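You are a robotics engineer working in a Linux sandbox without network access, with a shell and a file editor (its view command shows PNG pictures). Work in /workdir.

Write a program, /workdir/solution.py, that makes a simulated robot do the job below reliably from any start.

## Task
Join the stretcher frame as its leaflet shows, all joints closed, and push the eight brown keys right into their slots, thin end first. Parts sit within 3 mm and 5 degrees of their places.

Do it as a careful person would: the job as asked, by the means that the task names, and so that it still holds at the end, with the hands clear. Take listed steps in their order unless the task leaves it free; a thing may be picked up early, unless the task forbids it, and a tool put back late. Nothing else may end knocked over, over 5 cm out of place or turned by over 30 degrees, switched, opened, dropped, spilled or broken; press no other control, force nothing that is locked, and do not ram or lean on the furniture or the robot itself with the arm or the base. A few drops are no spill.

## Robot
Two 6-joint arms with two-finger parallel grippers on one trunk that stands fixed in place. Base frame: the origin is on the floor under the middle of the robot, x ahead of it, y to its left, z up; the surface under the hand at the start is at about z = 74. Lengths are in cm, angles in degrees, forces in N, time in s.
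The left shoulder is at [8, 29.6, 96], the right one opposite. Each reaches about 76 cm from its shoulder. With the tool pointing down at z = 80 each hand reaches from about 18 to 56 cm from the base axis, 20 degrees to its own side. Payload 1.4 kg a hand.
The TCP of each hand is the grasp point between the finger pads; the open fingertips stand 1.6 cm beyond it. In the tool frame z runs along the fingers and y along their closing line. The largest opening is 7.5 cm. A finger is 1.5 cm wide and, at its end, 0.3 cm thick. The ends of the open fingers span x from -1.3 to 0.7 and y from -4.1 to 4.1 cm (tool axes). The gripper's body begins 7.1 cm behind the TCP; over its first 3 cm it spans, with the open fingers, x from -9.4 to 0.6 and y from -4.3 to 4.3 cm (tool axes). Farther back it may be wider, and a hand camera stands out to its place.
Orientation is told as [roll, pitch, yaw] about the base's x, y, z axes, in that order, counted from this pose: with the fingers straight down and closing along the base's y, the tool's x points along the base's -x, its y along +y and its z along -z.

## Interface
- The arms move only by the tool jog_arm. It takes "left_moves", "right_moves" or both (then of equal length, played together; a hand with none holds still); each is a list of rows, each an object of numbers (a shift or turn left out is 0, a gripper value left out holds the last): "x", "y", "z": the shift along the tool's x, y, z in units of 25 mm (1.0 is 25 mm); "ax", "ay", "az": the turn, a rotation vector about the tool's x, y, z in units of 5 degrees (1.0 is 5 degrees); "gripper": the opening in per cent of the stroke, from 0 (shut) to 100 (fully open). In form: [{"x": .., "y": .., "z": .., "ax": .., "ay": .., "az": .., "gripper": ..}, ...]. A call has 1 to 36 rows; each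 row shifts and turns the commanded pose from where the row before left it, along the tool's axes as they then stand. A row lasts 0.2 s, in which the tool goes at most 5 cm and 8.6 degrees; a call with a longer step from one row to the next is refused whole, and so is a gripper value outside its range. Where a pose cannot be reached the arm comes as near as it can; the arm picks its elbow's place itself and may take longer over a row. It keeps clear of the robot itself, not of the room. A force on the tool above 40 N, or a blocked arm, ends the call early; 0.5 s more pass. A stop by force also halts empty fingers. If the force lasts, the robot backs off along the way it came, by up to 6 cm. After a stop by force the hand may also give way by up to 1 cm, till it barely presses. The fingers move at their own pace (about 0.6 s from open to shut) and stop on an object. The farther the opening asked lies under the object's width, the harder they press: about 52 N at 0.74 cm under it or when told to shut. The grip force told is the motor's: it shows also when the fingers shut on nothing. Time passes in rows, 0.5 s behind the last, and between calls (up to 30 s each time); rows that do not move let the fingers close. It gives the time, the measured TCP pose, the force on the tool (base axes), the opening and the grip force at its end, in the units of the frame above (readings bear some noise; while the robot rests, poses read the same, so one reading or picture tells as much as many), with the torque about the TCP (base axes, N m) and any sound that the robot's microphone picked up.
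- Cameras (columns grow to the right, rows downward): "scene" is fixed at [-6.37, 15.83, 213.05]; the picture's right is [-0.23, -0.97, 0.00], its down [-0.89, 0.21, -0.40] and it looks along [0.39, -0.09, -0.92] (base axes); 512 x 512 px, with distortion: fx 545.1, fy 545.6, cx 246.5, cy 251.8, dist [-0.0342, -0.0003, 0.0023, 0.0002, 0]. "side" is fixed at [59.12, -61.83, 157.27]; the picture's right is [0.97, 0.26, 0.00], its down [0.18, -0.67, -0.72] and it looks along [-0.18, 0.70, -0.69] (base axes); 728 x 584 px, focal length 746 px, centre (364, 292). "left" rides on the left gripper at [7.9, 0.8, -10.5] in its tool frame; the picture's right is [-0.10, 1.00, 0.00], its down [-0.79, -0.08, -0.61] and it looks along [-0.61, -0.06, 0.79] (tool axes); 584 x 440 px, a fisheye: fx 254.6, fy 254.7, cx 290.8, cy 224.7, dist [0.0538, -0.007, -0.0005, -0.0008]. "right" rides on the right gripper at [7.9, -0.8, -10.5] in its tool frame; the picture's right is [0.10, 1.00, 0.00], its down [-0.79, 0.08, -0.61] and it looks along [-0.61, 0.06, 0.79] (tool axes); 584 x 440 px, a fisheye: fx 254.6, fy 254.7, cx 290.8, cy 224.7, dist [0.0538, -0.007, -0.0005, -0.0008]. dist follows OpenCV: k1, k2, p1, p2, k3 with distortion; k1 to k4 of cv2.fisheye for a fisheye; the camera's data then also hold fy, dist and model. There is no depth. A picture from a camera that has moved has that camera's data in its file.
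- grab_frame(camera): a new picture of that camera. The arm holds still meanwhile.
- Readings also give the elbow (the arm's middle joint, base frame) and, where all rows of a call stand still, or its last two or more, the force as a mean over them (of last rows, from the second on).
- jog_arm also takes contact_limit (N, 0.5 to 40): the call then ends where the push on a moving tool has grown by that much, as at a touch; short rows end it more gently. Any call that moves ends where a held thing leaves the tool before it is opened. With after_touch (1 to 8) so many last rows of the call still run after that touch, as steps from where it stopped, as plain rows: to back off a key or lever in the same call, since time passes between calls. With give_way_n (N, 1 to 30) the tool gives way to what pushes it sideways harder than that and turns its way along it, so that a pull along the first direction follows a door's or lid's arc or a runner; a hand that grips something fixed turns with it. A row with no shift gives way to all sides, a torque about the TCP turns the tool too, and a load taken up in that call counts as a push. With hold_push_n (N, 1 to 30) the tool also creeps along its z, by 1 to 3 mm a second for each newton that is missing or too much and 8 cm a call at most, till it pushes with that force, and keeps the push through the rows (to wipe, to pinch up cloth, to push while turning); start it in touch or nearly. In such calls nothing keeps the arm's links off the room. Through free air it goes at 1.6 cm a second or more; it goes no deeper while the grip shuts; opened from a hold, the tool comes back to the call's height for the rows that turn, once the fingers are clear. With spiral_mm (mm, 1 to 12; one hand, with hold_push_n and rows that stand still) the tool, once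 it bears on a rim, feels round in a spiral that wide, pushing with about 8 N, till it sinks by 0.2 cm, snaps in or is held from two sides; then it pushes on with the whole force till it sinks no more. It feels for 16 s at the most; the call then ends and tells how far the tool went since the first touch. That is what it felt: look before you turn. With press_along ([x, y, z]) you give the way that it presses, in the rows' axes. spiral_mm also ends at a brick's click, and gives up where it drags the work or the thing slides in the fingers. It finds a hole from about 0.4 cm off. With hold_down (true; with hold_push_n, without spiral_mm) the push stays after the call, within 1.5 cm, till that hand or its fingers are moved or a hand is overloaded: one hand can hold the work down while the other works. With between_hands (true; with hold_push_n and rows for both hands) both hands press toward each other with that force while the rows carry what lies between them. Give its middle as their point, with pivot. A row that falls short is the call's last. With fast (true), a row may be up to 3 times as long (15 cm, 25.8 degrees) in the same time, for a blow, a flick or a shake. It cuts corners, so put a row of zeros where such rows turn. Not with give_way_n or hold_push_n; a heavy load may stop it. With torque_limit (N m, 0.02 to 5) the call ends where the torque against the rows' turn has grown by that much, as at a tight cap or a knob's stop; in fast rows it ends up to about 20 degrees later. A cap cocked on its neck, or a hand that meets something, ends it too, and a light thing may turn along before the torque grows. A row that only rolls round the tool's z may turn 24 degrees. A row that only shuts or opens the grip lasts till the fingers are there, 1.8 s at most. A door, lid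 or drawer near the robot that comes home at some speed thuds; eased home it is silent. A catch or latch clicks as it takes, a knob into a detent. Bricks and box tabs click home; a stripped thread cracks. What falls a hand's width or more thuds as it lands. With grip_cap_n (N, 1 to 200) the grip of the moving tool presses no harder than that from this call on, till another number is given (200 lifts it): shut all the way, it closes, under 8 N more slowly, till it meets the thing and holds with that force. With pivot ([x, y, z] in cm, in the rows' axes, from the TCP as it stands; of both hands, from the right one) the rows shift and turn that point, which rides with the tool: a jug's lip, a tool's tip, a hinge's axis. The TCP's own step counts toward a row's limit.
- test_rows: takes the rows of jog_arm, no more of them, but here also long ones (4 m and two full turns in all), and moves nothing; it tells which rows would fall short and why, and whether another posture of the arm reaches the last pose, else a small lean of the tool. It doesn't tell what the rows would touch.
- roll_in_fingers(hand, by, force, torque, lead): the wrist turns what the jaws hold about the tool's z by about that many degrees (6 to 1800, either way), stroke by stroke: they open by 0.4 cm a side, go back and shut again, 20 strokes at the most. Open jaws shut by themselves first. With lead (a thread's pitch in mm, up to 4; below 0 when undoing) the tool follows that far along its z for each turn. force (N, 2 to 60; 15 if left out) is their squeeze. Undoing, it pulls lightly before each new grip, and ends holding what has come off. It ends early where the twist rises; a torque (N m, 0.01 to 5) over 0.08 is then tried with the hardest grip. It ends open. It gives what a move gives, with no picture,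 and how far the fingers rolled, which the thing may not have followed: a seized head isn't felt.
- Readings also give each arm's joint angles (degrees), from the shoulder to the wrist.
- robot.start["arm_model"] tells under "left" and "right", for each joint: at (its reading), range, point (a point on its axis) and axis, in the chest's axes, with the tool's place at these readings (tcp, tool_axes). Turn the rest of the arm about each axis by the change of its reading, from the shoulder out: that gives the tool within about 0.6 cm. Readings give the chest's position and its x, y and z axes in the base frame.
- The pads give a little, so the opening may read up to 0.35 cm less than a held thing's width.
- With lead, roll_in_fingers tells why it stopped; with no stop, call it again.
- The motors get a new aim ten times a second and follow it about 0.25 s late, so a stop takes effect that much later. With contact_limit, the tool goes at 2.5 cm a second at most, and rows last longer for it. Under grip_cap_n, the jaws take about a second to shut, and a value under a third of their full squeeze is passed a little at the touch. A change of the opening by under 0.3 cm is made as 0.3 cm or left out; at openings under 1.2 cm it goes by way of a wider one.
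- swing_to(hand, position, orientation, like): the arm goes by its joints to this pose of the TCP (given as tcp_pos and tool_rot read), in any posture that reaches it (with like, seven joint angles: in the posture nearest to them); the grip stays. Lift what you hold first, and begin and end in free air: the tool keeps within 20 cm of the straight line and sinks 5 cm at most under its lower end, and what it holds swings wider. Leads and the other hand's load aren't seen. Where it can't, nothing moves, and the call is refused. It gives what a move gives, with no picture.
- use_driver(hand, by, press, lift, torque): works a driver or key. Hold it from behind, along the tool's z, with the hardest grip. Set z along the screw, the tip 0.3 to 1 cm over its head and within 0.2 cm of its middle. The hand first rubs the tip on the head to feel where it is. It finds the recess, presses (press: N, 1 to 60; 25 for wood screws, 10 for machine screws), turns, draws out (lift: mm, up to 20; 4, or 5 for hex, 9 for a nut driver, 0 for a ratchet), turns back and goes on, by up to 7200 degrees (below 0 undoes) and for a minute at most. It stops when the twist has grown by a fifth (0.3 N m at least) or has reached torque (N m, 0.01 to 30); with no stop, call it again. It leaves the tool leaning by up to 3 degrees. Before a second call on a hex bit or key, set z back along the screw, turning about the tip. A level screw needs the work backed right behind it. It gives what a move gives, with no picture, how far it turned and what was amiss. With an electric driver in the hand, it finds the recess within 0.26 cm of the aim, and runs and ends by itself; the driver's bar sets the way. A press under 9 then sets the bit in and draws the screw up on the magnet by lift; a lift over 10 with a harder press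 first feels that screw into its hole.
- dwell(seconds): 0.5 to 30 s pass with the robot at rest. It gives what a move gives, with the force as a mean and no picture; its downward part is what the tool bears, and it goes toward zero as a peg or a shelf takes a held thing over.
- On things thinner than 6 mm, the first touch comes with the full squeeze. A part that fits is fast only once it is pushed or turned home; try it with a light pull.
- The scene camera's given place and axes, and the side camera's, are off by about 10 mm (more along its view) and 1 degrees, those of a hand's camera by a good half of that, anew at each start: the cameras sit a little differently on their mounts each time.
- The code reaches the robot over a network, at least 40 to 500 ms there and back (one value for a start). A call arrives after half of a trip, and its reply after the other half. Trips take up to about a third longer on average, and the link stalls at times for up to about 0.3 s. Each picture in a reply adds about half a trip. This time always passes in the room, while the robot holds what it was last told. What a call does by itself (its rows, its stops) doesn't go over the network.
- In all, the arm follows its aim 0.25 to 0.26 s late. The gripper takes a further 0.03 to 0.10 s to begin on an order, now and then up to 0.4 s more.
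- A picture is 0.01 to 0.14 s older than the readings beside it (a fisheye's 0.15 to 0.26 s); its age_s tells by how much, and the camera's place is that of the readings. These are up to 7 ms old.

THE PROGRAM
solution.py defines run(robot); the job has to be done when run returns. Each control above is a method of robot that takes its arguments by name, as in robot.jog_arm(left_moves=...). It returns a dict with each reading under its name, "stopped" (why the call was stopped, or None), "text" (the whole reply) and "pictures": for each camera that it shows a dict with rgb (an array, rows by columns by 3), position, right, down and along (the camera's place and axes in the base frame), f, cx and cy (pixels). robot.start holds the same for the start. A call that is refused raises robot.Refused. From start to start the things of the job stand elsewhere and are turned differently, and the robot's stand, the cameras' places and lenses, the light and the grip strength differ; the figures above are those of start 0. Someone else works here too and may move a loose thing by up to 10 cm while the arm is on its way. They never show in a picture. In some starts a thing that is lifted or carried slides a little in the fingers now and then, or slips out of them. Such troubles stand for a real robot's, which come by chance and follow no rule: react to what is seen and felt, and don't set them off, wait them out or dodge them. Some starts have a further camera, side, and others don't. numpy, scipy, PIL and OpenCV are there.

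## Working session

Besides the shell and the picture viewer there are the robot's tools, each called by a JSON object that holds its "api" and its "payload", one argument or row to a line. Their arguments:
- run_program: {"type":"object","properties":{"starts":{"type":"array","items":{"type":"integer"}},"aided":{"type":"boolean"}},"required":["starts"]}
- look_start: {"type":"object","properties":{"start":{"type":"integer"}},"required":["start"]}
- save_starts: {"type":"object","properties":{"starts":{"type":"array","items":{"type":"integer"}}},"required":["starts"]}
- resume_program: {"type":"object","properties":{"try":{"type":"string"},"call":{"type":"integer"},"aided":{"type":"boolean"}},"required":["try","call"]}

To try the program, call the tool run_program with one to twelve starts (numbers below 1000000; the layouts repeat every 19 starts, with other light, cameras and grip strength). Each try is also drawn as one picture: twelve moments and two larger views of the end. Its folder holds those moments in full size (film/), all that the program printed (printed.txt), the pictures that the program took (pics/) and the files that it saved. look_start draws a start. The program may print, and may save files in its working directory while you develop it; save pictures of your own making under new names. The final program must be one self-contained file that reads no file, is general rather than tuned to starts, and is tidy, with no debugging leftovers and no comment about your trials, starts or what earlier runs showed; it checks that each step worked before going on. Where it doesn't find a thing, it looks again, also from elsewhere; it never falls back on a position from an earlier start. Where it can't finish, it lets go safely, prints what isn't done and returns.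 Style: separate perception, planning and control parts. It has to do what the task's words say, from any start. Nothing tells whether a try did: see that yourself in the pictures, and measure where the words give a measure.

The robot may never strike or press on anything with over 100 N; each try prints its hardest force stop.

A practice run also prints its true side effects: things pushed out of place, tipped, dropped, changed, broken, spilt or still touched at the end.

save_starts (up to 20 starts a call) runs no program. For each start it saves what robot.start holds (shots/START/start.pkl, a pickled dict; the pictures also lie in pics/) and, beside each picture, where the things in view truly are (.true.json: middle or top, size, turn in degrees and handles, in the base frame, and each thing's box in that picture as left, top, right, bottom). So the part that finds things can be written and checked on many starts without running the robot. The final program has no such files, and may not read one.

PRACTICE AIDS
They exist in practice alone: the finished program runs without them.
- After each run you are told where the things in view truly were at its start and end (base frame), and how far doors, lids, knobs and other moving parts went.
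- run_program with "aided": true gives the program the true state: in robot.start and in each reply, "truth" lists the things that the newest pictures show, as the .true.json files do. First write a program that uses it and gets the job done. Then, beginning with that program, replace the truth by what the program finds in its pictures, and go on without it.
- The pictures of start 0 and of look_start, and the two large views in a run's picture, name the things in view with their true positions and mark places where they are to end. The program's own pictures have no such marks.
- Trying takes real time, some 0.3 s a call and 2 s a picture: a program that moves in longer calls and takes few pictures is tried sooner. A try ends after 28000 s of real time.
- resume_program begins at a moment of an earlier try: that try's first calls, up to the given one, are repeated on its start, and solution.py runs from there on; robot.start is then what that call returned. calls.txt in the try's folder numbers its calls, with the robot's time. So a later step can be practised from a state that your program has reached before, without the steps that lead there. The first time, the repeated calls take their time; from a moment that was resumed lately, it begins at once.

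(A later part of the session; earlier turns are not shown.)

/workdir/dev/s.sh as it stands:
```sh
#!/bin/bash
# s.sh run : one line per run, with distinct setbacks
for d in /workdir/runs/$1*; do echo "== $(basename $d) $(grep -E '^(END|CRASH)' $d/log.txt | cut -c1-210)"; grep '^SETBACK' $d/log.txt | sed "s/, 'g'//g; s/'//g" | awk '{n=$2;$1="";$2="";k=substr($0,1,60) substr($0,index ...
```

```bash
cd /workdir && dev/s.sh 032 && grep -H '^TRUE' runs/032*/log.txt | sed 's/runs.//; s/.log.txt//'
```

```text
== 032_start0 END 1037 s3[-0.04 -0.    0.2 ] s5[-0.01  0.08  0.13] b4[-0.09  0.05  0.21] L2[-0.05  0.17  0.04] keys 2.36 2.42 2.41 2.39 2.40 2.40 2.40 2.41 2072s cpu 110
   1x @ 688:  a key does not go in [<genexpr>, key_up, bring, <lambda>, [<genexpr>, key_up, bring, <lambda>, enter]
== 032_start10 END 879 s3[ 0.01  0.08 -0.52] s4[ 0.05  0.1  -0.3 ] b5[ 0.03  0.12 -0.45] L2[0.06 0.14 0.01] keys 2.37 2.39 2.43 2.41 2.41 2.41 2.41 2.40 1959s cpu 99
   1x @ 183:  left hand out of reach, approached as far as the arm can [[<genexpr>, join, bring, lay, set_down, withdraw, move, play, send]
   4x @ 185 187 189 191:  left hand out of reach, approached as far as the arm can [[recover, move, play, send]
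== 032_start11 END 1003 s4[-0.    0.03  0.06] s5[ 0.02  0.05 -0.08] b3[-0.01  0.01 -0.11] L2[ 0.01  0.14 -0.01] keys 2.35 2.40 2.39 2.42 2.42 2.42 2.40 2.39 1961s cpu 102
== 032_start12 END 881 s4[ 0.07  0.04 -0.37] s5[ 0.07  0.06 -0.35] b3[ 0.13 -0.   -0.43] L2[ 0.11  0.13 -0.08] keys 2.50 2.35 2.42 2.40 2.41 2.40 2.40 2.42 2105s cpu 106
== 032_start13 END 949 s4[ 0.03  0.1  -0.13] s5[ 0.    0.06 -0.12] b3[ 0.03  0.05 -0.02] L2[0.05 0.15 0.04] keys 2.35 2.39 2.43 2.40 2.41 2.41 2.42 2.42 2010s cpu 105
== 032_start16 END 1102 s3[-0.05  0.04 -0.01] s4[-0.02  0.07  0.16] b5[-0.06  0.07 -0.11] L2[-0.02  0.1   0.11] keys 2.39 2.35 2.42 2.37 2.41 2.40 2.40 2.42 2440s cpu 135
   1x @ 61:  the part has moved [<genexpr>, join, bring, bring, take, h[<genexpr>, join, bring, bring, take, hover]
   1x @ 203:  stopped in row 7 (left hand): the held thing left the tool[<genexpr>, join, bring, carry, move, play, send]
   1x @ 583:  a key does not go in [<genexpr>, key_up, bring, <lambda>, [<genexpr>, key_up, bring, <lambda>, enter]
== 032_start17 END 970 s3[0.   0.06 0.05] s5[-0.    0.12  0.2 ] b4[-0.03  0.08  0.09] L1[0.   0.15 0.12] keys 2.37 2.41 2.40 2.39 2.41 2.42 2.40 2.42 2048s cpu 96
== 032_start18 END 853 s4[0.02 0.06 0.12] s5[-0.01  0.05  0.14] b3[-0.02  0.04  0.02] L1[ 0.02  0.18 -0.01] keys 2.46 2.36 2.41 2.40 2.39 2.43 2.40 1701s cpu 92
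   1x @ 41:  the part has moved [<genexpr>, join, bring, bring, take, h[<genexpr>, join, bring, bring, take, hover]
   10x @ 816 816 816 816:  no hand reaches the place for a part [<genexpr>, key_up, b[<genexpr>, key_up, bring]
== 032_start2 END 924 s3[0.02 0.05 0.18] s4[0.01 0.02 0.17] b5[0.06 0.09 0.09] L1[-0.05  0.11  0.04] keys 2.35 2.61 2.39 2.40 2.37 2.40 2.40 2.41 1883s cpu 107
== 032_start3 END 1197 s3[-0.02  0.08 -0.01] s5[-0.04  0.   -0.01] b4[-0.05  0.04  0.  ] L2[0.   0.12 0.05] keys 2.49 2.36 2.45 2.41 2.41 2.45 2666s cpu 246
   1x @ 177:  the part has moved [<genexpr>, join, bring, take, hover][<genexpr>, join, bring, take, hover]
   1x @ 622:  a key does not go in [<genexpr>, key_up, bring, <lambda>, [<genexpr>, key_up, bring, <lambda>, enter]
   1x @ 641:  the part is not between the fingers [<genexpr>, key_up, ta[<genexpr>, key_up, take, check_grip]
   1x @ 648:  the part has moved [<genexpr>, key_up, bring, drag, hover][<genexpr>, key_up, bring, drag, hover]
   1x @ 1046:  stopped in row 17 (left hand): the held thing left the too[<genexpr>, key_up, bring, <lambda>, enter, advance, wiggle, play, send]
== 032_start5 END 993 s4[-0.01 -0.   -0.38] s5[ 0.04  0.12 -0.19] b3[ 0.02  0.09 -0.34] L2[0.08 0.12 0.19] keys 2.37 2.65 2.41 2.40 2.41 2.41 2.39 2.40 2048s cpu 106
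== 032_start9 END 1063 s3[-0.05 -0.   -0.03] s5[-0.03  0.02  0.12] b4[-0.05 -0.    0.02] L2[-0.02  0.13  0.06] keys 2.38 2.39 2.37 2.42 2.29 2.40 2.43 2.40 2323s cpu 116
   1x @ 70:  the part has moved [<genexpr>, join, bring, bring, take, h[<genexpr>, join, bring, bring, take, hover]
   2x @ 808 950:  a key does not go in [<genexpr>, key_up, bring, <lambda>, [<genexpr>, key_up, bring, <lambda>, enter]
032_start0:TRUE gap 0.03 rack -0.04
032_start10:TRUE gap 0.00 rack 0.03
032_start11:TRUE gap 0.00 rack 0.01
032_start12:TRUE gap 0.10 rack -0.11
032_start13:TRUE gap 0.10 rack 0.02
032_start16:TRUE gap 0.00 rack 0.02
032_start17:TRUE gap 0.02 rack 0.02
032_start18:TRUE gap 0.11 rack 0.06
032_start2:TRUE gap 0.00 rack 0.00
032_start3:TRUE gap 0.10 rack -0.05
032_start5:TRUE gap 0.01 rack 0.13
032_start9:TRUE gap 0.00 rack -0.05
```

```bash
cd /workdir && cat src/55_space.py src/60_plan.py
```

```text
# ======================================================================================
# Planning: room for the hand, and paths through it
# ======================================================================================

LEAST_MARGIN = 2.0      # to the joints' limits, in a plan
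BLOCKED = 8.0           # the cost of moving a part out of the way first
LOW_LIFT = 1.3          # how high a part is carried over the bare bench
STAND_X, STAND_TOP = 16.0, 93.0     # the room that the robot's own stand takes


def hand_outline():
    """Points on the shut hand, and the side to which each one goes as the fingers open."""
    rows = []
    depths, *columns = np.array(FINGER_SECTIONS).T
    for (k, z), side in itertools.product(enumerate((1.6, 1.3, 0.9, 0.5, 0.1, -0.5, -1.1, -1.8, -2.5, -3.2, -3.8, -4.5, -5.2)), (1, -1)):
        x0, x1, inner, outer = (np.interp(z, depths, column) for column in columns)
        rows += [(x, side * outer, z, side) for x in np.linspace(x0, x1, 1 if k % 2 else int((x1 - x0) / 1.3) + 2)]
    body = lattice((-9.8, -6.2, -2.6, 1), (-4.7, -1.6, 1.6, 4.7), [-6.8], [0])
    wrist = lattice((-11, -4.5, 2), (-6, 0, 6), (-13, -21), [0])
    camera = lattice((6, 10.5), (-3, 0, 3), (-8.3, -14), [0])
    rows = np.vstack([rows, body, wrist, camera])
    return rows[:, :3], rows[:, 3:] * (0, 0.5, 0)


HAND_POINTS, HAND_SPREAD = hand_outline()


def hand_at(tools, openings):
    """Points on the hand at each pose."""
    local = HAND_POINTS + np.asarray(openings)[..., None, None] * HAND_SPREAD
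    return local @ np.swapaxes(tools[..., :3, :3], -1, -2) + tools[..., None, :3, 3]


def in_reach(hand, tools):
    """The poses, drawn toward the arm's base as far as its elbow and wrist need."""
    inward = unit((hand.kinematics.base - tools[..., :3, 3]) * (1, 1, 0))
    for _ in range(20):
        joints = hand.joints_for(tools)
        tools = shifted(tools, 0.4 * inward * ((joints[..., 2:3] < 39) | (joints[..., 3:4] > hand.kinematics.range[3, 1] - 2)))
    return tools


class Space:
    """Height maps of what is in the way: hard for what stays, soft for what may be there, loose for the parts."""

    def __init__(self, terrain, loose=(), fixed=(), shunned=()):
        self.bench, self.things, self.shunned = terrain.bench, list(loose), shunned
        self.soft = cv2.dilate(terrain.top, disc(2))
        self.hard = np.minimum(self.soft, SURE_HEIGHT)
        self.hard[MAP_X < STAND_X] = STAND_TOP
        self.loose = np.full_like(self.hard, TABLE_Z)
        self.labels = np.zeros(self.hard.shape, np.int32)
        for thing in fixed:
            self.draw(self.hard, thing, 0)
        for index, thing in enumerate(loose):
            self.draw(self.loose, thing, 1 << index)

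    def draw(self, heights, thing, label):
        margin = 0 if thing.shape is RACK else 0.25
        for block in apply(thing.pose, thing.shape.corners[thing.shape.material != HOLE]):
            hull = cv2.convexHull(np.stack(cells_of(block)[::-1], 1))
            mask = cv2.fillConvexPoly(np.zeros(heights.shape, np.uint8), hull, 1)
            mask = cv2.polylines(mask, [hull], True, 1, 2 if margin else 1) > 0
            heights[mask] = np.maximum(heights[mask], block[:, 2].max() + margin)
            self.labels[mask] |= label

    def rate(self, hand, tools, openings, least=LEAST_MARGIN):
        """The cost of having the tool at each pose, and the loose things that it would touch, as bits."""
        margins = np.minimum(hand.margins(tools), hand.margins(shifted(tools, 3 * UP)) + 1)
        cost, touched = np.full(margins.shape, np.inf), np.zeros(margins.shape, np.int32)
        ok = margins >= least
        points = hand_at(tools[ok], np.broadcast_to(openings, margins.shape)[ok])
        cells, z = cells_of(points), points[..., 2]
        touched[ok] = np.bitwise_or.reduce(np.where(z < self.loose[cells], self.labels[cells], 0), -1)
        doubtful = (z < self.soft[cells]).mean(-1)
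        cost[ok] = np.where((z < self.hard[cells]).any(-1), np.inf,
                            2 * (doubtful > 0) + 20 * doubtful + (np.maximum(10 - margins[ok], 0) / 6) ** 2)
        for failed in (tool for other, tool in self.shunned if other is hand):
            apart = np.abs(tools - failed)
            cost += 4 * np.exp(-apart[..., :2, 3].sum(-1) / 5 - apart[..., :3, :3].sum((-2, -1)))
        return cost + BLOCKED * (touched != 0), touched

    def rate_holds(self, hand, poses, holds, least=LEAST_MARGIN):
        """Like rate, for each of the holds on a part at each of the poses."""
        cost, touched = self.rate(hand, poses[..., None, :, :] @ holds.tools, holds.openings, least)
        return cost + holds.costs, touched

    def free_holds(self, hand, poses, holds):
        """The cost of the holds that touch nothing at these poses."""
        cost, touched = self.rate_holds(hand, poses, holds)
        return np.where(touched, np.inf, cost)

    def named(self, bits):
        return [thing for index, thing in enumerate(self.things) if bits >> index & 1]

    def room(self):
        """The distance from each cell to the nearest thing."""
        free = np.maximum(self.hard, self.loose) <= TABLE_Z
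        return cv2.distanceTransform(free.astype(np.uint8), cv2.DIST_L2, 5) * CELL

    def rise(self, points, clearance, heights=None):
        """How far each row of points must rise to clear what lies under it."""
        cells = cells_of(points)
        under = np.maximum(self.hard, self.loose)[cells] if heights is None else heights[cells]
        return (under + clearance - points[..., 2]).max(-1)

    def travel(self, hand, target, opening):
        """Poses for the empty hand on its way to the target, by its joints and over everything."""
        start, end = hand.joints, hand.kinematics.solve(hand.reading_for(target))
        count = int(max(np.abs(end - start).max() / 8, norm(target[:3, 3] - hand.tool[:3, 3]) / 3)) + 2
        tools = np.array([hand.tool_at(joints) for joints in np.linspace(start, end, count)])
        points = hand_at(tools, max(opening, hand.opening))
        way = np.r_[0, np.cumsum(np.linalg.norm(np.diff(tools[:, :3, 3], axis=0), axis=1))]
        doubt = np.minimum(self.rise(points, 1.0, self.soft), np.minimum(way, way[-1] - way))
        lifts = maximum_filter1d(np.maximum(self.rise(points, 1.5), 0), 3)
        return list(in_reach(hand, shifted(tools, np.maximum(lifts, doubt)[:, None] * UP))) + [target]

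    def carry(self, hand, thing, goal):
        """Poses for the hand that take the thing in it to right above a goal, or None if there is no way."""
        to_tool, start = inverse(thing.grip), thing.pose
        base = hand.kinematics.base
        first, last = hand.joints, hand.joints_for(goal @ to_tool)
        expected = (last - first)[[0, 5]] @ hand.kinematics.axes[[0, 5], 2]
        turn = expected + wrap(yaw_of(goal) - yaw_of(start) - expected)
        tilt = rot_vector(level(start, 0)[:3, :3].T @ start[:3, :3])
        ends = np.array([start[:2, 3], goal[:2, 3]])
        vias = [ends.mean(0)] + list(base[:2] + lattice((30, 36, 42), (-18, -12, -6, 0, 6)) * (1, np.sign(base[1])))
        sway = 1.0 + 0.12 * np.abs(footprint(thing.shape)[:, 0])
        options = []
        for via, care in itertools.product(vias, (1, 0)):
            legs = np.linalg.norm(ends - via, axis=1)
            spin = abs(turn) / 6
            for share in (0, 1) if via is not vias[0] else (0,):
                marks = np.cumsum([0, legs[0] + spin * (1 - share) / 2, spin * share, legs[1] + spin * (1 - share) / 2])
                marks += np.arange(4) * 1e-3
                steps = np.linspace(0, marks[-1], int(marks[-1] / 1.5) + 2)
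                x, y = (np.interp(steps, marks, (a, b, b, c)) for a, b, c in zip(ends[0], via, ends[1]))
                yaw = yaw_of(start) + turn * np.interp(steps, marks, (0, (1 - share) / 2, (1 + share) / 2, 1))
                tilts = Rotation.from_rotvec(np.outer(1 - steps / marks[-1], tilt), degrees=True).as_matrix()
                poses = flat(x, y, TABLE_Z, yaw)
                poses[:, :3, :3] = poses[:, :3, :3] @ tilts
                load = apply(poses, footprint(thing.shape))
                over = np.maximum(self.hard, self.loose)[cells_of(load)] > TABLE_Z
                lifts = np.maximum(self.rise(load, LOW_LIFT + care * over * sway), self.rise(hand_at(poses @ to_tool, hand.opening), 0.9))
                lifts = maximum_filter1d(lifts, 5)
                lifts[0], lifts[-1] = (max(lift, p[2, 3] + 0.8 - TABLE_Z) for lift, p in zip(lifts[[0, -1]], (start, goal)))
                tools = shifted(poses, lifts[:, None] * UP) @ to_tool
                doubt = (self.rise(load + lifts[:, None, None] * UP, 0, self.soft) > 0).sum()
                smooth = np.abs(np.diff(hand.joints_for(tools), axis=0)).max() < 40
                if smooth and hand.margins(tools).min() >= -1 and load[..., 0].min() > STAND_X + 2:
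                    options.append((marks[-1] + 6 * lifts.max() + 30 * doubt + 25 * (1 - care), list(tools)))
        return min(options, key=lambda option: option[0])[1] if options else None


# ======================================================================================
# Planning: where to build, how to get each part there, and where to look from
# ======================================================================================

REGRASP = 3.0       # the cost of laying a part down and taking it again

Grasp = namedtuple("Grasp", "name hold cost blockers")
Pull = namedtuple("Pull", "name hold length result cost blockers")


class Route:
    """The cheapest way to get a part to one of some goals, by way of free spots; without goals, to any free spot.

    A goal is a list of poses that the part passes in one hold; it is carried to the first of them.
    """

    def __init__(self, planner, thing, goals=(), clear=()):
        self.hands, self.thing, self.goals = planner.world.hands, thing, np.array(goals)
        self.space = space = planner.space(thing)
        upright, self.holds = holds_for(thing.shape)
        self.spots, price = planner.spots(thing.shape, space, clear)
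        places = np.array([space.free_holds(hand, self.spots, upright) for hand in self.hands.values()])
        self.goal_space = planner.space(*planner.world.keys) if thing.shape is KEY else space
        final = np.full((len(HANDS), len(upright.costs)), np.inf)
        if len(goals):
            final = np.array([self.goal_space.free_holds(hand, self.goals, upright).max(1).min(0)
                              for hand in self.hands.values()])
        self.to_go = np.full(len(price), np.inf) if len(goals) else price
        for _ in range(3):
            by_spot = (places + self.to_go[:, None]).min(1, initial=np.inf)
            if len(goals):
                onward = np.minimum(final, by_spot)
                self.to_go = (places + onward[:, None]).min((0, 2)) + REGRASP + price
        repeats = len(self.holds.costs) // len(upright.costs)
        may_finish = (self.holds.skews == 0) | (thing.shape is not KEY)
        self.onward = np.minimum(np.where(may_finish, np.tile(final, repeats), np.inf), np.tile(by_spot, repeats))
        self.to_go = self.to_go + 0.02 * np.linalg.norm(self.spots[:, :2, 3] - thing.pose[:2, 3], axis=1)

    def grasp(self, most_skew):
        """The best hold to begin with, or None if the part can't be taken where it lies."""
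        options = []
        for (name, hand), onward in zip(self.hands.items(), self.onward):
            cost, touched = self.space.rate_holds(hand, self.thing.pose, self.holds)
            cost = np.where(np.abs(self.holds.skews) > most_skew, np.inf, cost + onward)
            best = cost.argmin()
            options.append(Grasp(name, self.holds[best], cost[best], self.space.named(touched[best])))
        best = min(options, key=lambda option: option.cost)
        return best if np.isfinite(best.cost) else None

    def destination(self, name, may_finish):
        """With the part in hand: where to take it, the path, and whether that is a goal."""
        hand, to_tool = self.hands[name], inverse(self.thing.grip)
        options = []
        if may_finish and len(self.goals):
            cost, touched = self.goal_space.rate(hand, self.goals @ to_tool, hand.opening + 1.3, 0.0)
            cost = np.where(touched, np.inf, cost).max(1)
            options += [(cost[k], self.goals[k, 0], True) for k in np.argsort(cost)[:6]]
        cost, touched = self.space.rate(hand, shifted(self.spots @ to_tool, 0.4 * UP), hand.opening + 1.3, 1.0)
        cost = np.where(touched, np.inf, cost) + self.to_go
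        options += [(cost[k], self.spots[k], False) for k in np.argsort(cost)[:12]]
        for cost, where, is_goal in sorted(options, key=lambda option: option[0]):
            path = self.space.carry(hand, self.thing, where) if np.isfinite(cost) else None
            if path:
                return where, path, is_goal
        raise Setback("no way to carry the part on")


class Planner:
    """Chooses the frame's site, holds, pulls and viewpoints from what is believed."""

    def __init__(self, eyes):
        self.eyes, self.world = eyes, eyes.world
        self.site = None        # the stamped bar's pose in the finished frame
        self.wait = LEAST_WAIT  # how far from it the other long bar waits
        self.joined = []        # the parts that are in the frame, which stay
        self.viewed = []        # where the hands' cameras have looked from
        self.shunned = []       # the hands and poses at which something went wrong

    def space(self, *without):
        things = [thing for thing in self.world.things if thing not in without]
        fixed = [thing for thing in things if thing in self.joined or thing.shape is RACK]
        return Space(self.eyes.terrain, [thing for thing in things if thing not in fixed], fixed, self.shunned[-12:])

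    def choose_site(self):
        """Finds the place on the bare bench at which the hands do all the joining and keying most easily."""
        space = Space(self.eyes.terrain, fixed=[self.world.rack])
        sites = flat(*lattice(np.arange(42, 64, 0.75), np.arange(-34, 35, 2), [BAR_Z], 90 + np.arange(-12, 13, 4)).T)
        around = lattice(np.linspace(-22.5, 22.5, 31), np.linspace(-4, LEAST_WAIT + 1.5, 18), [0])
        cells = cells_of(apply(sites, around))
        sites = sites[(space.bench[cells] & (space.hard[cells] <= TABLE_Z)).all(1)]
        if not len(sites):
            raise Setback("no room on the bench for the frame")
        longs = [Body(LONG, home) for home in (pose(), CLOSING_HOME)]
        shorts = [Body(SHORT, home) for home in SHORT_HOMES]
        tasks = [(bar.pose, holds_for(bar.shape)[0]) for bar in longs + shorts + [Body(LONG, flat(0, LEAST_WAIT, 0, 180))]]
        for slot in slots_of(longs, shorts):
            tasks += [(slot.key_at(KEY_ENTRY + 0.6), holds_for(KEY)[0]), (slot.key_at(KEY_HOME), squeezes_for(slot.corner))]
        cost = np.zeros(len(sites))
        for where, holds in tasks:
            each = [space.rate_holds(hand, sites @ where, holds)[0].min(1) for hand in self.world.hands.values()]
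            cost += np.minimum(np.min(each, 0), 50)
        cost += 0.05 * np.abs(np.degrees(np.arctan2(sites[:, 1, 0], sites[:, 0, 0])) - 90)
        self.site, self.wait = sites[cost.argmin()], LEAST_WAIT
        while self.wait < LEAST_WAIT + 2:
            beyond = self.waiting_place() @ pose((0, -0.5, 0))
            cells = cells_of(apply(beyond @ pose((0, -0.5, 0)), footprint(LONG)))
            reached = min(space.rate_holds(hand, beyond, holds_for(LONG)[0])[0].min() for hand in self.world.hands.values())
            if not (space.bench[cells] & (space.hard[cells] <= TABLE_Z)).all() or reached > 3:
                break
            self.wait += 0.25
        return cost.min()

    def lanes(self):
        """The strips in which the three short pieces are laid down and slid home."""
        return [Zone(self.site @ flat(at, FRAME_DEPTH / 2 + STAGING_GAP, 0, 90), np.array([9.3, 3.9]))
                for at in (CORNER_AT, 0, -CORNER_AT)]

    def waiting_place(self):
        return self.site @ flat(0, self.wait, 0, 180)

    def spots(self, shape, space, clear):
        """Free level poses for a part outside the zones to keep clear, and a price for each."""
        rows = lattice(CORNER_AT / 6 * np.arange(-22, 23), self.wait / 8 * np.arange(-4, 11),
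                       [rest_height(shape) - BAR_Z], np.arange(0, 360, 30))
        spots = level(self.site, BAR_Z) @ flat(*rows.T)
        points = apply(spots, footprint(shape))
        cells = cells_of(points)
        room = space.room()[cells].min(1)
        wider = [Zone(zone.pose, zone.half + 0.25) for zone in clear]
        free = space.bench[cells].all(1) & (room > (1.8 if shape is KEY else 0.2)) & ~within(points, wider)
        price = 0.4 * np.maximum(3 - room, 0)
        if shape is not KEY:
            later = self.lanes() + zones_at(LONG, self.site, 0.55) + zones_at(LONG, self.waiting_place(), 0.55)
            price += 2.0 * sum(within(points, [zone]) for zone in later)
        return spots[free], price[free]

    def lying_in(self, zones, *without):
        """The loose parts that reach into these zones."""
        return [thing for thing in self.space(*without).things if within(apply(thing.pose, footprint(thing.shape)), zones)]

    def hold_for(self, poses, holds, *without):
        """The best hold that serves at all of these poses of a part; if it must be, close to the arm's limits."""
        space, options = self.space(*without), []
        for (name, hand), least in itertools.product(self.world.hands.items(), (LEAST_MARGIN, -1.5)):
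            cost, touched = space.rate_holds(hand, np.array(poses), holds, least)
            best = cost.max(0).argmin()
            bits = np.bitwise_or.reduce(touched[:, best])
            options.append(Grasp(name, holds[best], cost[:, best].max() + 5 * (least < 0), space.named(bits)))
        best = min(options, key=lambda option: option.cost)
        if not np.isfinite(best.cost):
            raise Setback("no hand reaches the part")
        return best

    def drift(self, frame):
        """How far the frame has been pushed beyond its site, to the stamped bar's side."""
        return (self.site - frame.stamped.pose)[:3, 3] @ self.site[:3, 1]

    def press_for(self, frame):
        """The long bar by which to press the frame shut, the hold, and how far to push on toward the site."""
        drift, options = self.drift(frame), []
        for bar, side, price in ((frame.closing, -1, 0.0), (frame.stamped, 1, 1.0 - 4 * drift)):
            farther = np.clip(side * drift - 1.0, 0, 4)
            with contextlib.suppress(Setback):
                grasp = self.hold_for([bar.pose, bar.pose @ pose((0, 0.8 + farther, 0))], holds_for(LONG)[0], bar)
                options.append((grasp.cost + price, bar, grasp, farther))
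        if not options:
            raise Setback("no hand reaches the frame")
        return min(options, key=lambda option: option[0])[1:]

    def tipping_for(self, bar, side):
        """The poses through which a bar that lies on its side is best tipped upright, and the zones to clear for it."""
        loose = self.space(bar).things
        space = self.space(bar, *loose)
        spots, _ = self.spots(bar.shape, space, ())
        swept = lattice(np.linspace(-1, 1, 21) * bar.shape.half[0], side * np.array([1.5, 3.5, 5.5]), [0])
        cells = cells_of(apply(spots, swept))
        spots = spots[(space.bench[cells] & (space.room()[cells] > 0.5)).all(1)]
        zones = [Zone(pose((0, side * 1.5, 0)), bar.shape.half[:2] + (0.8, 3.5)), Zone(pose((0, side * 6, 0)), (11, 8.5))]
        cost = 0.05 * np.linalg.norm(spots[:, :2, 3] - bar.pose[:2, 3], axis=1)
        for thing in loose:
            cost += 2 * REGRASP * within(apply(np.linalg.inv(spots) @ thing.pose, footprint(thing.shape)), zones)
        last = tipped(bar.shape, side, TIPPING)
        way = shifted([pose(), tipped(bar.shape, side, TIPPING / 2), last, last @ pose(6 * UP)], np.outer((0, 0.5, 0.5, 0.5), UP))
        chosen, holds = np.argsort(cost)[:900], holds_for(bar.shape)[0]
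        cost = cost[chosen] + np.min([(space.free_holds(hand, spots[chosen, None] @ way, holds).max(1)
                                       + np.minimum(space.free_holds(hand, bar.pose, holds), 5 * REGRASP)).min(1)
                                      for hand in self.world.hands.values()], 0)
        if not np.isfinite(cost.min(initial=np.inf)):
            raise Setback("no room to tip a bar upright")
        spot = spots[chosen[cost.argmin()]]
        return spot @ way, [Zone(spot @ zone.pose, np.array(zone.half)) for zone in zones]

    def drag_for(self, key):
        """Where to drag a key that can't be taken as it lies, and the touch for that."""
        space = self.space(key)
        steps = lattice(np.arange(-4, 5), np.arange(-4, 5), [0])
        ways = shifted(np.tile(key.pose, (4, len(steps), 1, 1)), np.linspace(0.25, 1, 4)[:, None, None] * steps)
        room = space.room()[cells_of(apply(ways, footprint(KEY)))]
        cost = np.min([space.free_holds(hand, ways[-1], holds_for(KEY)[1]).min(1) for hand in self.world.hands.values()], 0)
        cost += 0.5 * np.linalg.norm(steps, axis=1) + 20 * (room == 0).mean((0, 2)) - np.minimum(room[-1].min(1), 3)
        if not np.isfinite(cost.min()):
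            raise Setback("a key can't be taken where it lies")
        return self.hold_for([key.pose, ways[-1, cost.argmin()]], key_touches(), key), steps[cost.argmin()]

    def pull_for(self, bar, most_skew):
        """The best way to draw a bar that lies too far off toward an arm."""
        space, hooks, holds = self.space(bar), hooks_for(bar.shape), holds_for(bar.shape)[1]
        allowed = np.abs(holds.skews) <= most_skew
        places, sides = np.round(hooks.tools[:, :3, :] @ (0.1, 0, 0.6, 1), 1)[:, 0], np.sign(hooks.skews)
        options = []
        for name, hand in self.world.hands.items():
            side = np.sign((bar.pose[:3, 3] - hand.kinematics.base) @ bar.pose[:3, 1])
            cost, touched = space.rate_holds(hand, bar.pose @ pose((0, 0.3 * side, 0)), hooks)
            for at, length in itertools.product(np.unique(places), (2.5, 4.5, 7.0)):
                best = np.where((places == at) & (sides == side), cost, np.inf).argmin()
                poses = [bar.pose @ drawn(bar.shape, at, -side * part) for part in np.linspace(0.5, length + 0.7, 5)]
                if not np.isfinite(cost[best]) or places[best] != at or abs(yaw_of(inverse(bar.pose) @ poses[-1])) > 30:
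                    continue
                cells = cells_of(apply(np.array(poses), footprint(bar.shape)))
                if not space.bench[cells].all() or (space.hard[cells] > TABLE_Z).any():
                    continue
                result = bar.pose @ drawn(bar.shape, at, -side * length)
                after = min(min(space.rate_holds(other, result, holds)[0][allowed].min(),
                                14 - 0.3 * min(other.margins(result @ holds.tools[allowed]).max(), 0))
                            for other in self.world.hands.values())
                bits = touched[best] | np.bitwise_or.reduce(space.labels[cells], None)
                options.append(Pull(name, hooks[best], length, result,
                                    cost[best] + after + BLOCKED * (bits != 0), space.named(bits)))
        if not options:
            raise Setback("a part lies out of reach")
        return min(options, key=lambda option: option.cost)

    def viewpoint(self, points, normal, names=HANDS, height=86.0):
        """The hand and pose from which to see these points of a face best, other than those used lately."""
        space, options = self.space(), []
        for name in names:
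            hand = self.world.hands[name]
            tools = shifted(view_poses(), (*hand.kinematics.base[:2], height))
            cameras = tools @ hand.mount
            rays = points - cameras[:, None, :3, 3]
            pixels = hand.lens.pixels(rays @ cameras[:, :3, :3])
            fingers = Body(gripper_shape(7.5, 0.6), inverse(hand.mount), rides=True)
            clear = cv2.erode((hand.lens.usable & ~silhouette(hand.lens, [fingers]).astype(bool)).astype(np.uint8), disc(12))
            facing = np.maximum(-unit(rays) @ normal, 0)
            worth = (sample(clear, pixels) * facing ** 1.5 * 25 / np.maximum(np.linalg.norm(rays, axis=-1), 20)).mean(1)
            cost = space.rate(hand, tools, 7.5, 6.0)[0] + 50 * (space.rise(hand_at(tools, 7.5), 2.5) > 0)
            for used in self.viewed[-5:]:
                cost += 8 * np.exp(-np.linalg.norm(cameras[:, :3, 3] - used, axis=1) / 6)
            score = worth - 0.03 * cost
            options.append((score.max(), name, tools[score.argmax()]))
        _, name, tool = max(options, key=lambda option: option[0])
        self.viewed.append((tool @ self.world.hands[name].mount)[:3, 3])
        return name, tool


def drawn(shape, at, length):
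    """How a bar moves, in its own frame, when it is drawn sideways at this place: off its middle, it swings."""
    if at == 0:
        return pose((0, length, 0))
    arm = np.sign(at) * np.hypot(at, 0.95 * shape.half[0])
    return flat(at - arm, 0, 0, np.degrees(length / arm)) @ pose((arm - at, 0, 0))


@functools.cache
def view_poses():
    """Poses to look from, about an arm's base and at height 0."""
    rows = lattice(np.arange(24, 65, 6), np.arange(-70, 71, 10), (-90, -45, 0, 45, 90), (0, 20, 40))
    return np.array([flat(0, 0, 0, swing) @ pose((radius, 0, 0), rot((0, -lean, 0)) @ rot((0, 0, yaw)) @ TOOL_DOWN)
                     for radius, swing, yaw, lean in rows])
```

```bash
cd /workdir && cat src/50_holds.py src/65_frame.py
```

```text
# ======================================================================================
# Planning: the frame's layout and the ways to take hold of its parts
# ======================================================================================

FRAME_DEPTH = BAR_WIDTH + 2 * SHORT_HALF        # from the stamped bar's middle to the other long bar's
STAGING_GAP = TENON_LENGTH + 0.6                # how far from home a part is laid down before it is slid in
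LEAST_WAIT = FRAME_DEPTH + 2 * STAGING_GAP      # where the other long bar leaves just enough room for that
KEY_HOME, KEY_ENTRY, KEY_READY = 2.4, 1.6, -1.2     # depths of a key's tip in its slot
KEY_CAUGHT = 0.22                                   # a tip that is seen this deep has found its slot
KEY_HELD = 1.2                                      # from here on the jaws can span the key and its bar
KEY_SPAN = BAR_WIDTH + 2 * KEY_HALF - KEY_HOME
KEY_SLANT = 7.0                                 # the second key of a corner passes the first at this angle

SHALLOW, TIPPING = 1.3, 62.0    # a bar on its side is held this near its top, and let go at this tilt
PALM = lattice(np.linspace(-9.4, 0.6, 11), np.linspace(-4.3, 4.3, 7), [-6.8])       # in the tool frame
LENS = np.array([[7.9, 0.0, -10.5]])

# Homes in the stamped bar's frame; the slots of the short bars face inward.
SHORT_HOMES = [flat(side * CORNER_AT, FRAME_DEPTH / 2, 0, side * 90) for side in (1, -1)]
BRACE_HOMES = [flat(0, FRAME_DEPTH / 2, 0, yaw) for yaw in (90, -90)]
CLOSING_HOME = flat(0, FRAME_DEPTH, 0, 180)

Hold = namedtuple("Hold", "tool opening cost skew")
Zone = namedtuple("Zone", "pose half")


class Holds:
    """A family of tool poses in a part's frame, as arrays."""

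    def __init__(self, holds):
        self.holds = holds
        self.tools, self.openings, self.costs, self.skews = (np.array(column) for column in zip(*holds))

    def __getitem__(self, index):
        return self.holds[index]


def tool_at(tip, flip, pitch, skew):
    """The tool with its fingertips about a point: pitched about its closing line, then skewed about the part's x."""
    matrix = rot((skew, 0, 0)) @ rot((0, pitch, 0)) @ rot((0, 0, flip)) @ TOOL_DOWN
    return pose(tip - matrix @ (0.1, 0, 1.6), matrix)


def tip_drop(pitch, skew, opening):
    """How far the fingertips' lowest corner lies under their middle."""
    return 0.6 * abs(np.sin(np.radians(pitch))) + (opening / 2 + 0.3) * abs(np.sin(np.radians(skew)))


def headroom(shape, points):
    """How high the lowest of these points that lie over a bar is above it."""
    over = (np.abs(points[:, :2]) < shape.core[:2] + 0.3).all(1)
    return (points[over, 2] - shape.core[2]).min(initial=np.inf)


def bar_hold(shape, depth, at, flip, pitch, skew):
    """A hold with the fingertips this far under a bar's top, or as far as the hand's body and its camera allow.

    A skewed hold bears on the far top edge and low on the near face; the bar then rolls flat against the pads.
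    """
    sine, cosine = np.sin(np.radians(abs(skew))), np.cos(np.radians(skew))
    opening = 2 * shape.core[1] * cosine + 2.7 * sine + (1.2 if skew else 1.6)
    height = shape.core[2] - depth + tip_drop(pitch, skew, opening)
    held = tool_at(np.array([at, 0, height]), flip, pitch, 0)
    lack = max(0.2 - headroom(shape, apply(held, PALM)), 1.8 - headroom(shape, apply(held, LENS)), 0)
    aside = (0.35 - height) * np.tan(np.radians(skew))
    cost = 0.08 * abs(at) + (pitch / 30) ** 2 + (skew / 12) ** 2 + lack
    if depth - lack < (2.6 if skew else min(depth, 2.0)):
        cost = np.inf
    return Hold(tool_at(np.array([at, aside, height + lack]), flip, pitch, skew), opening, cost, skew)


def key_hold(flip, pitch, skew):
    """Keys are held by the head, with the fingertips hardly under their lower face."""
    tip = np.array([-2.0, 0, tip_drop(pitch, 0, 0) - 0.18])
    return Hold(tool_at(tip, flip, pitch, skew), 3.2, (pitch / 9) ** 2 + (skew / 12) ** 2, skew)


@functools.cache
def holds_for(shape):
    """The upright holds on a part, and all holds: those once for each skew, in the same order."""
    if shape is KEY:
        holds = [key_hold(flip, pitch, skew) for skew in (0, 8, -8, 16, -16, 23, -23)
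                 for flip in (0, 180) for pitch in (0, 7, -7, 14, -14)]
    else:
        places = (0, 3, -3, 4.5, -4.5) if shape.kind is LONG else (0, 1.5, -1.5, 5, -5)
        shallow = [SHALLOW] * (shape is not shape.kind)
        holds = [bar_hold(shape, depth, at, flip, pitch, skew) for skew in (0, 8, -8, 15, -15, 21, -21)
                 for depth in [2 * shape.core[2] - (0.5 if skew else 0.7)] + shallow for at in places for flip in (0, 180)
                 for pitch in (0, 12, -12, 24, -24, 35, -35, 45, -45)]
    return Holds([hold for hold in holds if not hold.skew]), Holds(holds)


@functools.cache
def hooks_for(shape):
    """Shut fingers laid over a bar's far top edge, or a tenon's, to draw it nearer."""
    edges = [(at, *shape.core[1:], flip) for flip in (0, 180)
             for at in ((0, 6, -6, 12, -12, 18, -18) if shape.kind is LONG else (0, 5.5, -5.5))]
    if shape.kind is not LONG:
        edges += [(at, *shape.corners[1, :, 1:].max(0), flip) for at, flip in ((8.3, 0), (-8.3, 180))]
    hooks = []
    for (at, half, top, flip), side, lean, pitch in itertools.product(edges, (1, -1), range(30, 63, 4),
                                                                      (0, 15, -15, 30, -30)):
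        tool = tool_at(np.array([at, side * half, top]), flip, pitch, side * lean)
        tool = tool @ pose((0, 0.45 * np.sign(tool[2, 1]), 1.0))
        if headroom(shape, apply(tool, HAND_POINTS[HAND_POINTS[:, 2] < -1])) > 0.15:
            cost = (lean / 30) ** 2 + (pitch / 30) ** 2 + 0.06 * (shape.core[0] - abs(at))
            hooks.append(Hold(tool, 0.0, cost, side * lean))
    return Holds(hooks)


@functools.cache
def key_touches():
    """Shut fingertips set on a key, to drag it."""
    return Holds([Hold(tool_at(np.array([at, 0, KEY_THICK / 2]), flip, pitch, skew), 0.0,
                       abs(at) + (pitch / 15) ** 2 + (skew / 15) ** 2, skew)
                  for at, flip, pitch, skew in lattice((0, -1.6, 1.6), range(0, 360, 45), (0, 15, -15), (0, 15, -15))])


def tipped(shape, side, angle):
    """How a bar moves, in its own frame, as it is tipped to one side over its lower edge."""
    edge = shape.core * (0, side, -1)
    return pose(edge, rot((-side * angle, 0, 0))) @ pose(-edge)


@functools.cache
def squeezes_for(corner):
    """Jaws across a key that is home and its bar, in the key's frame; corner is the side of a key to keep clear of."""
    holds = []
    for flip, pitch, skew in itertools.product((90, -90), (0, 12, -12, 22, -22), (0, 7, -7, 13, -13)):
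        turn = flat(0, 0, 0, 90)
        tool = turn @ tool_at(np.zeros(3), flip - 90, pitch, skew)
        if tool[1, 0] * corner < 0 and tool[1, 2] * corner < -0.01:
            continue
        aside = -corner * (0.25 if tool[1, 0] * corner > 0 else 0.5)
        inner = -KEY_SPAN / 2 * tool[2, 1] * np.sign(tool[0, 1])
        tool = shifted(tool, (KEY_SPAN / 2 - KEY_HALF, aside, tip_drop(pitch, 0, 0) - 0.55 - inner))
        holds.append(Hold(tool, 7.5, (pitch / 15) ** 2 + (skew / 7) ** 2 + abs(aside), skew))
    return Holds(holds)


class Slot:
    """A key slot. corner is the side, in the key's frame, on which the corner's first key stands (0: it is the first)."""

    def __init__(self, bar, at):
        self.bar, self.at = bar, at
        self.corner = np.sign(at) if bar.shape is SHORT else 0

    def key_at(self, depth, slanted=False):
        """The pose of a key whose tip is this deep in the slot."""
        tip = flat(self.at, BAR_WIDTH / 2 - depth, 0, -90 + slanted * self.corner * KEY_SLANT)
        return self.bar.pose @ tip @ pose((-KEY_HALF, 0, 0))

    def tip_of(self, key):
        """Where a key's tip is: its depth, and how far it is to the side and above."""
        return apply(inverse(self.key_at(0)) @ key.pose, (KEY_HALF, 0, 0)) - (KEY_HALF, 0, 0)

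    def holds(self, key):
        depth, aside, above = self.tip_of(key)
        return KEY_CAUGHT < depth < KEY_HOME + 0.7 and abs(aside) < 0.7 and abs(above) < 0.6


def slots_of(longs, shorts):
    """The eight slots in the leaflet's order."""
    return ([Slot(bar, side * LONG_SLOT_AT) for bar in longs for side in (1, -1)]
            + [Slot(bar, side * SHORT_SLOT_AT) for bar in shorts for side in (1, -1)])


@functools.cache
def footprint(shape):
    """Points that cover a part's underside."""
    points = []
    for block in shape.corners[shape.material != HOLE]:
        (x0, y0, z), (x1, y1, _) = block.min(0), block.max(0)
        points.append(lattice(np.linspace(x0, x1, int((x1 - x0) / 1.3) + 2), (y0, 0, y1), [z]))
    return np.vstack(points)


def zones_at(shape, where, margin=0.3):
    """The areas that must be free to lay a bar down at this pose: its own, and that of the fingers."""
    return [Zone(where, shape.half[:2] + margin), Zone(where, np.array([5.5, 3.6]) + margin)]


def within(points, zones):
    """For each row of points, whether any of them lies in a zone."""
    hit = np.zeros(points.shape[:-2], bool)
    for zone in zones:
        hit |= (np.abs(apply(inverse(zone.pose), points)[..., :2]) < zone.half).all(-1).any(-1)
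    return hit


ENTERED = TENON_LENGTH - 0.3        # a joint that is open less than this has its tenon in its mortise

Misfit = namedtuple("Misfit", "aside gap turn")


class Frame:
    """How far the frame is joined, judged from the believed poses."""

    def __init__(self, world):
        self.world, self.keys = world, world.keys
        self.closing, self.stamped = sorted(world.longs, key=lambda bar: bar.stamp)
        *shorts, brace = sorted(world.pieces, key=lambda piece: piece.shape.kind is BRACE)
        self.homes = {}
        for bars, choices in ((shorts, itertools.permutations(SHORT_HOMES)), ([brace], zip(BRACE_HOMES))):
            self.homes.update(zip(bars, min(choices, key=lambda homes: sum(map(self.distance, bars, homes)))))
        self.pieces = list(self.homes)
        self.homes[self.closing] = CLOSING_HOME
        self.slots = slots_of([self.stamped, self.closing], sorted(shorts, key=lambda bar: self.homes[bar][0, 3]))

    def distance(self, bar, home):
        step = difference(bar.pose, self.stamped.pose @ home)
        return np.sqrt(norm(step[:2]) + 0.15 * abs(step[5]))

    def place_of(self, bar, gap):
        """A bar's pose this far from home."""
        return level(self.stamped.pose, BAR_Z) @ shifted(self.homes[bar], (0, gap, 0))

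    def misfit(self, bar):
        return Misfit(*difference(inverse(self.stamped.pose) @ bar.pose, self.homes[bar])[[0, 1, 5]])

    def lined_up(self, bar, most_gap):
        aside, gap, turn = self.misfit(bar)
        return abs(aside) < 1.5 and -0.6 < gap < most_gap and abs(turn) < 8

    def gap_at(self, piece):
        """How far the joints at a piece's two ends are open together."""
        _, gap, turn = self.misfit(self.closing)
        return gap + np.radians(turn) * self.homes[piece][0, 3]

    def entered(self, bar):
        """Whether the tenons of all joints that this bar closes are in their mortises."""
        if bar is not self.closing:
            return self.lined_up(bar, ENTERED)
        return self.lined_up(bar, 2 * ENTERED) and all(
            self.entered(piece) and self.gap_at(piece) - self.misfit(piece).gap < ENTERED for piece in self.pieces)

    def tenons(self, piece):
        """How far a piece's tenons lie aside of their mortises: at the stamped bar and at the closing bar."""
        aside, _, turn = self.misfit(piece)
        swing = np.radians(turn) * (SHORT_HALF + TENON_LENGTH)
        return aside + swing, aside - swing

    def astray(self):
        """The piece, if any, whose free tenon the closing bar would miss."""
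        far = {piece: self.tenons(piece)[1] for piece in self.pieces}
        worst = max(far, key=lambda piece: abs(far[piece] - np.median([0, *far.values()])))
        if max(far.values()) - min(far.values()) > 0.22 or abs(far[worst]) > 0.45:
            return worst
        return next((piece for piece in self.pieces if self.misfit(piece).gap > 0.7), None)

    def keep_solid(self):
        """Parts can't lie in each other: moves the believed pieces to between the long bars."""
        for piece in filter(self.entered, self.pieces):
            room = self.gap_at(piece) if self.entered(self.closing) else np.inf
            now = self.misfit(piece).gap
            if not piece.holder:
                self.world.shift([piece], (np.clip(now, 0, max(room, 0)) - now) * self.stamped.pose[:3, 1])

    def mouth(self, bar):
        """The pose from which a bar is slid in: just before the joints that it closes, and in line with them."""
        if bar is not self.closing:
            return self.place_of(bar, TENON_LENGTH + 0.35)
        far = [self.tenons(piece)[1] for piece in self.pieces]
        gap = TENON_LENGTH + 0.35 + max(self.misfit(piece).gap for piece in self.pieces)
        return shifted(self.place_of(bar, gap), (min(far) + max(far)) / 2 * self.stamped.pose[:3, 0])

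    def off_line(self, bar):
        """How far a bar's side of the joints that it closes is off their line."""
        if bar is not self.closing:
            return self.tenons(bar)[0]
        return (bar.pose - self.mouth(bar))[:3, 3] @ self.stamped.pose[:3, 0]

    def widest_gap(self):
        return max(map(self.gap_at, self.pieces))

    def racking(self):
        """How far the closing bar lies aside of its place, judged by how the pieces lean."""
        weights = [self.world.deviation(piece)[5] ** -2 for piece in self.pieces]
        return -np.radians(np.average([self.misfit(piece).turn for piece in self.pieces], weights=weights)) * FRAME_DEPTH

    def openness(self):
        """How far the joined frame is from being shut and square."""
        return max(self.widest_gap(), abs(self.misfit(self.closing).aside))

    def link_pieces(self):
        """The pieces follow the long bars: lays the believed ones between the mortises."""
        aside = self.misfit(self.closing).aside
        for piece in self.pieces:
            home = shifted(self.homes[piece], (aside / 2, np.clip(self.misfit(piece).gap, 0, max(self.gap_at(piece), 0)), 0))
            piece.pose = level(self.stamped.pose, BAR_Z) @ home @ flat(0, 0, 0, -np.degrees(aside / FRAME_DEPTH))
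        self.world.carry()

    def key_in(self, slot):
        return next((key for key in self.keys if key.host is slot.bar and abs(slot.tip_of(key)[1]) < 2), None)

    def depths(self):
        """How deep each slot's key is in it."""
        return np.array([slot.tip_of(key)[0] if key else 0 for slot, key in zip(self.slots, map(self.key_in, self.slots))])

    def bars(self):
        """The bars that are in the frame."""
        return [self.stamped] + list(filter(self.entered, self.homes))
```

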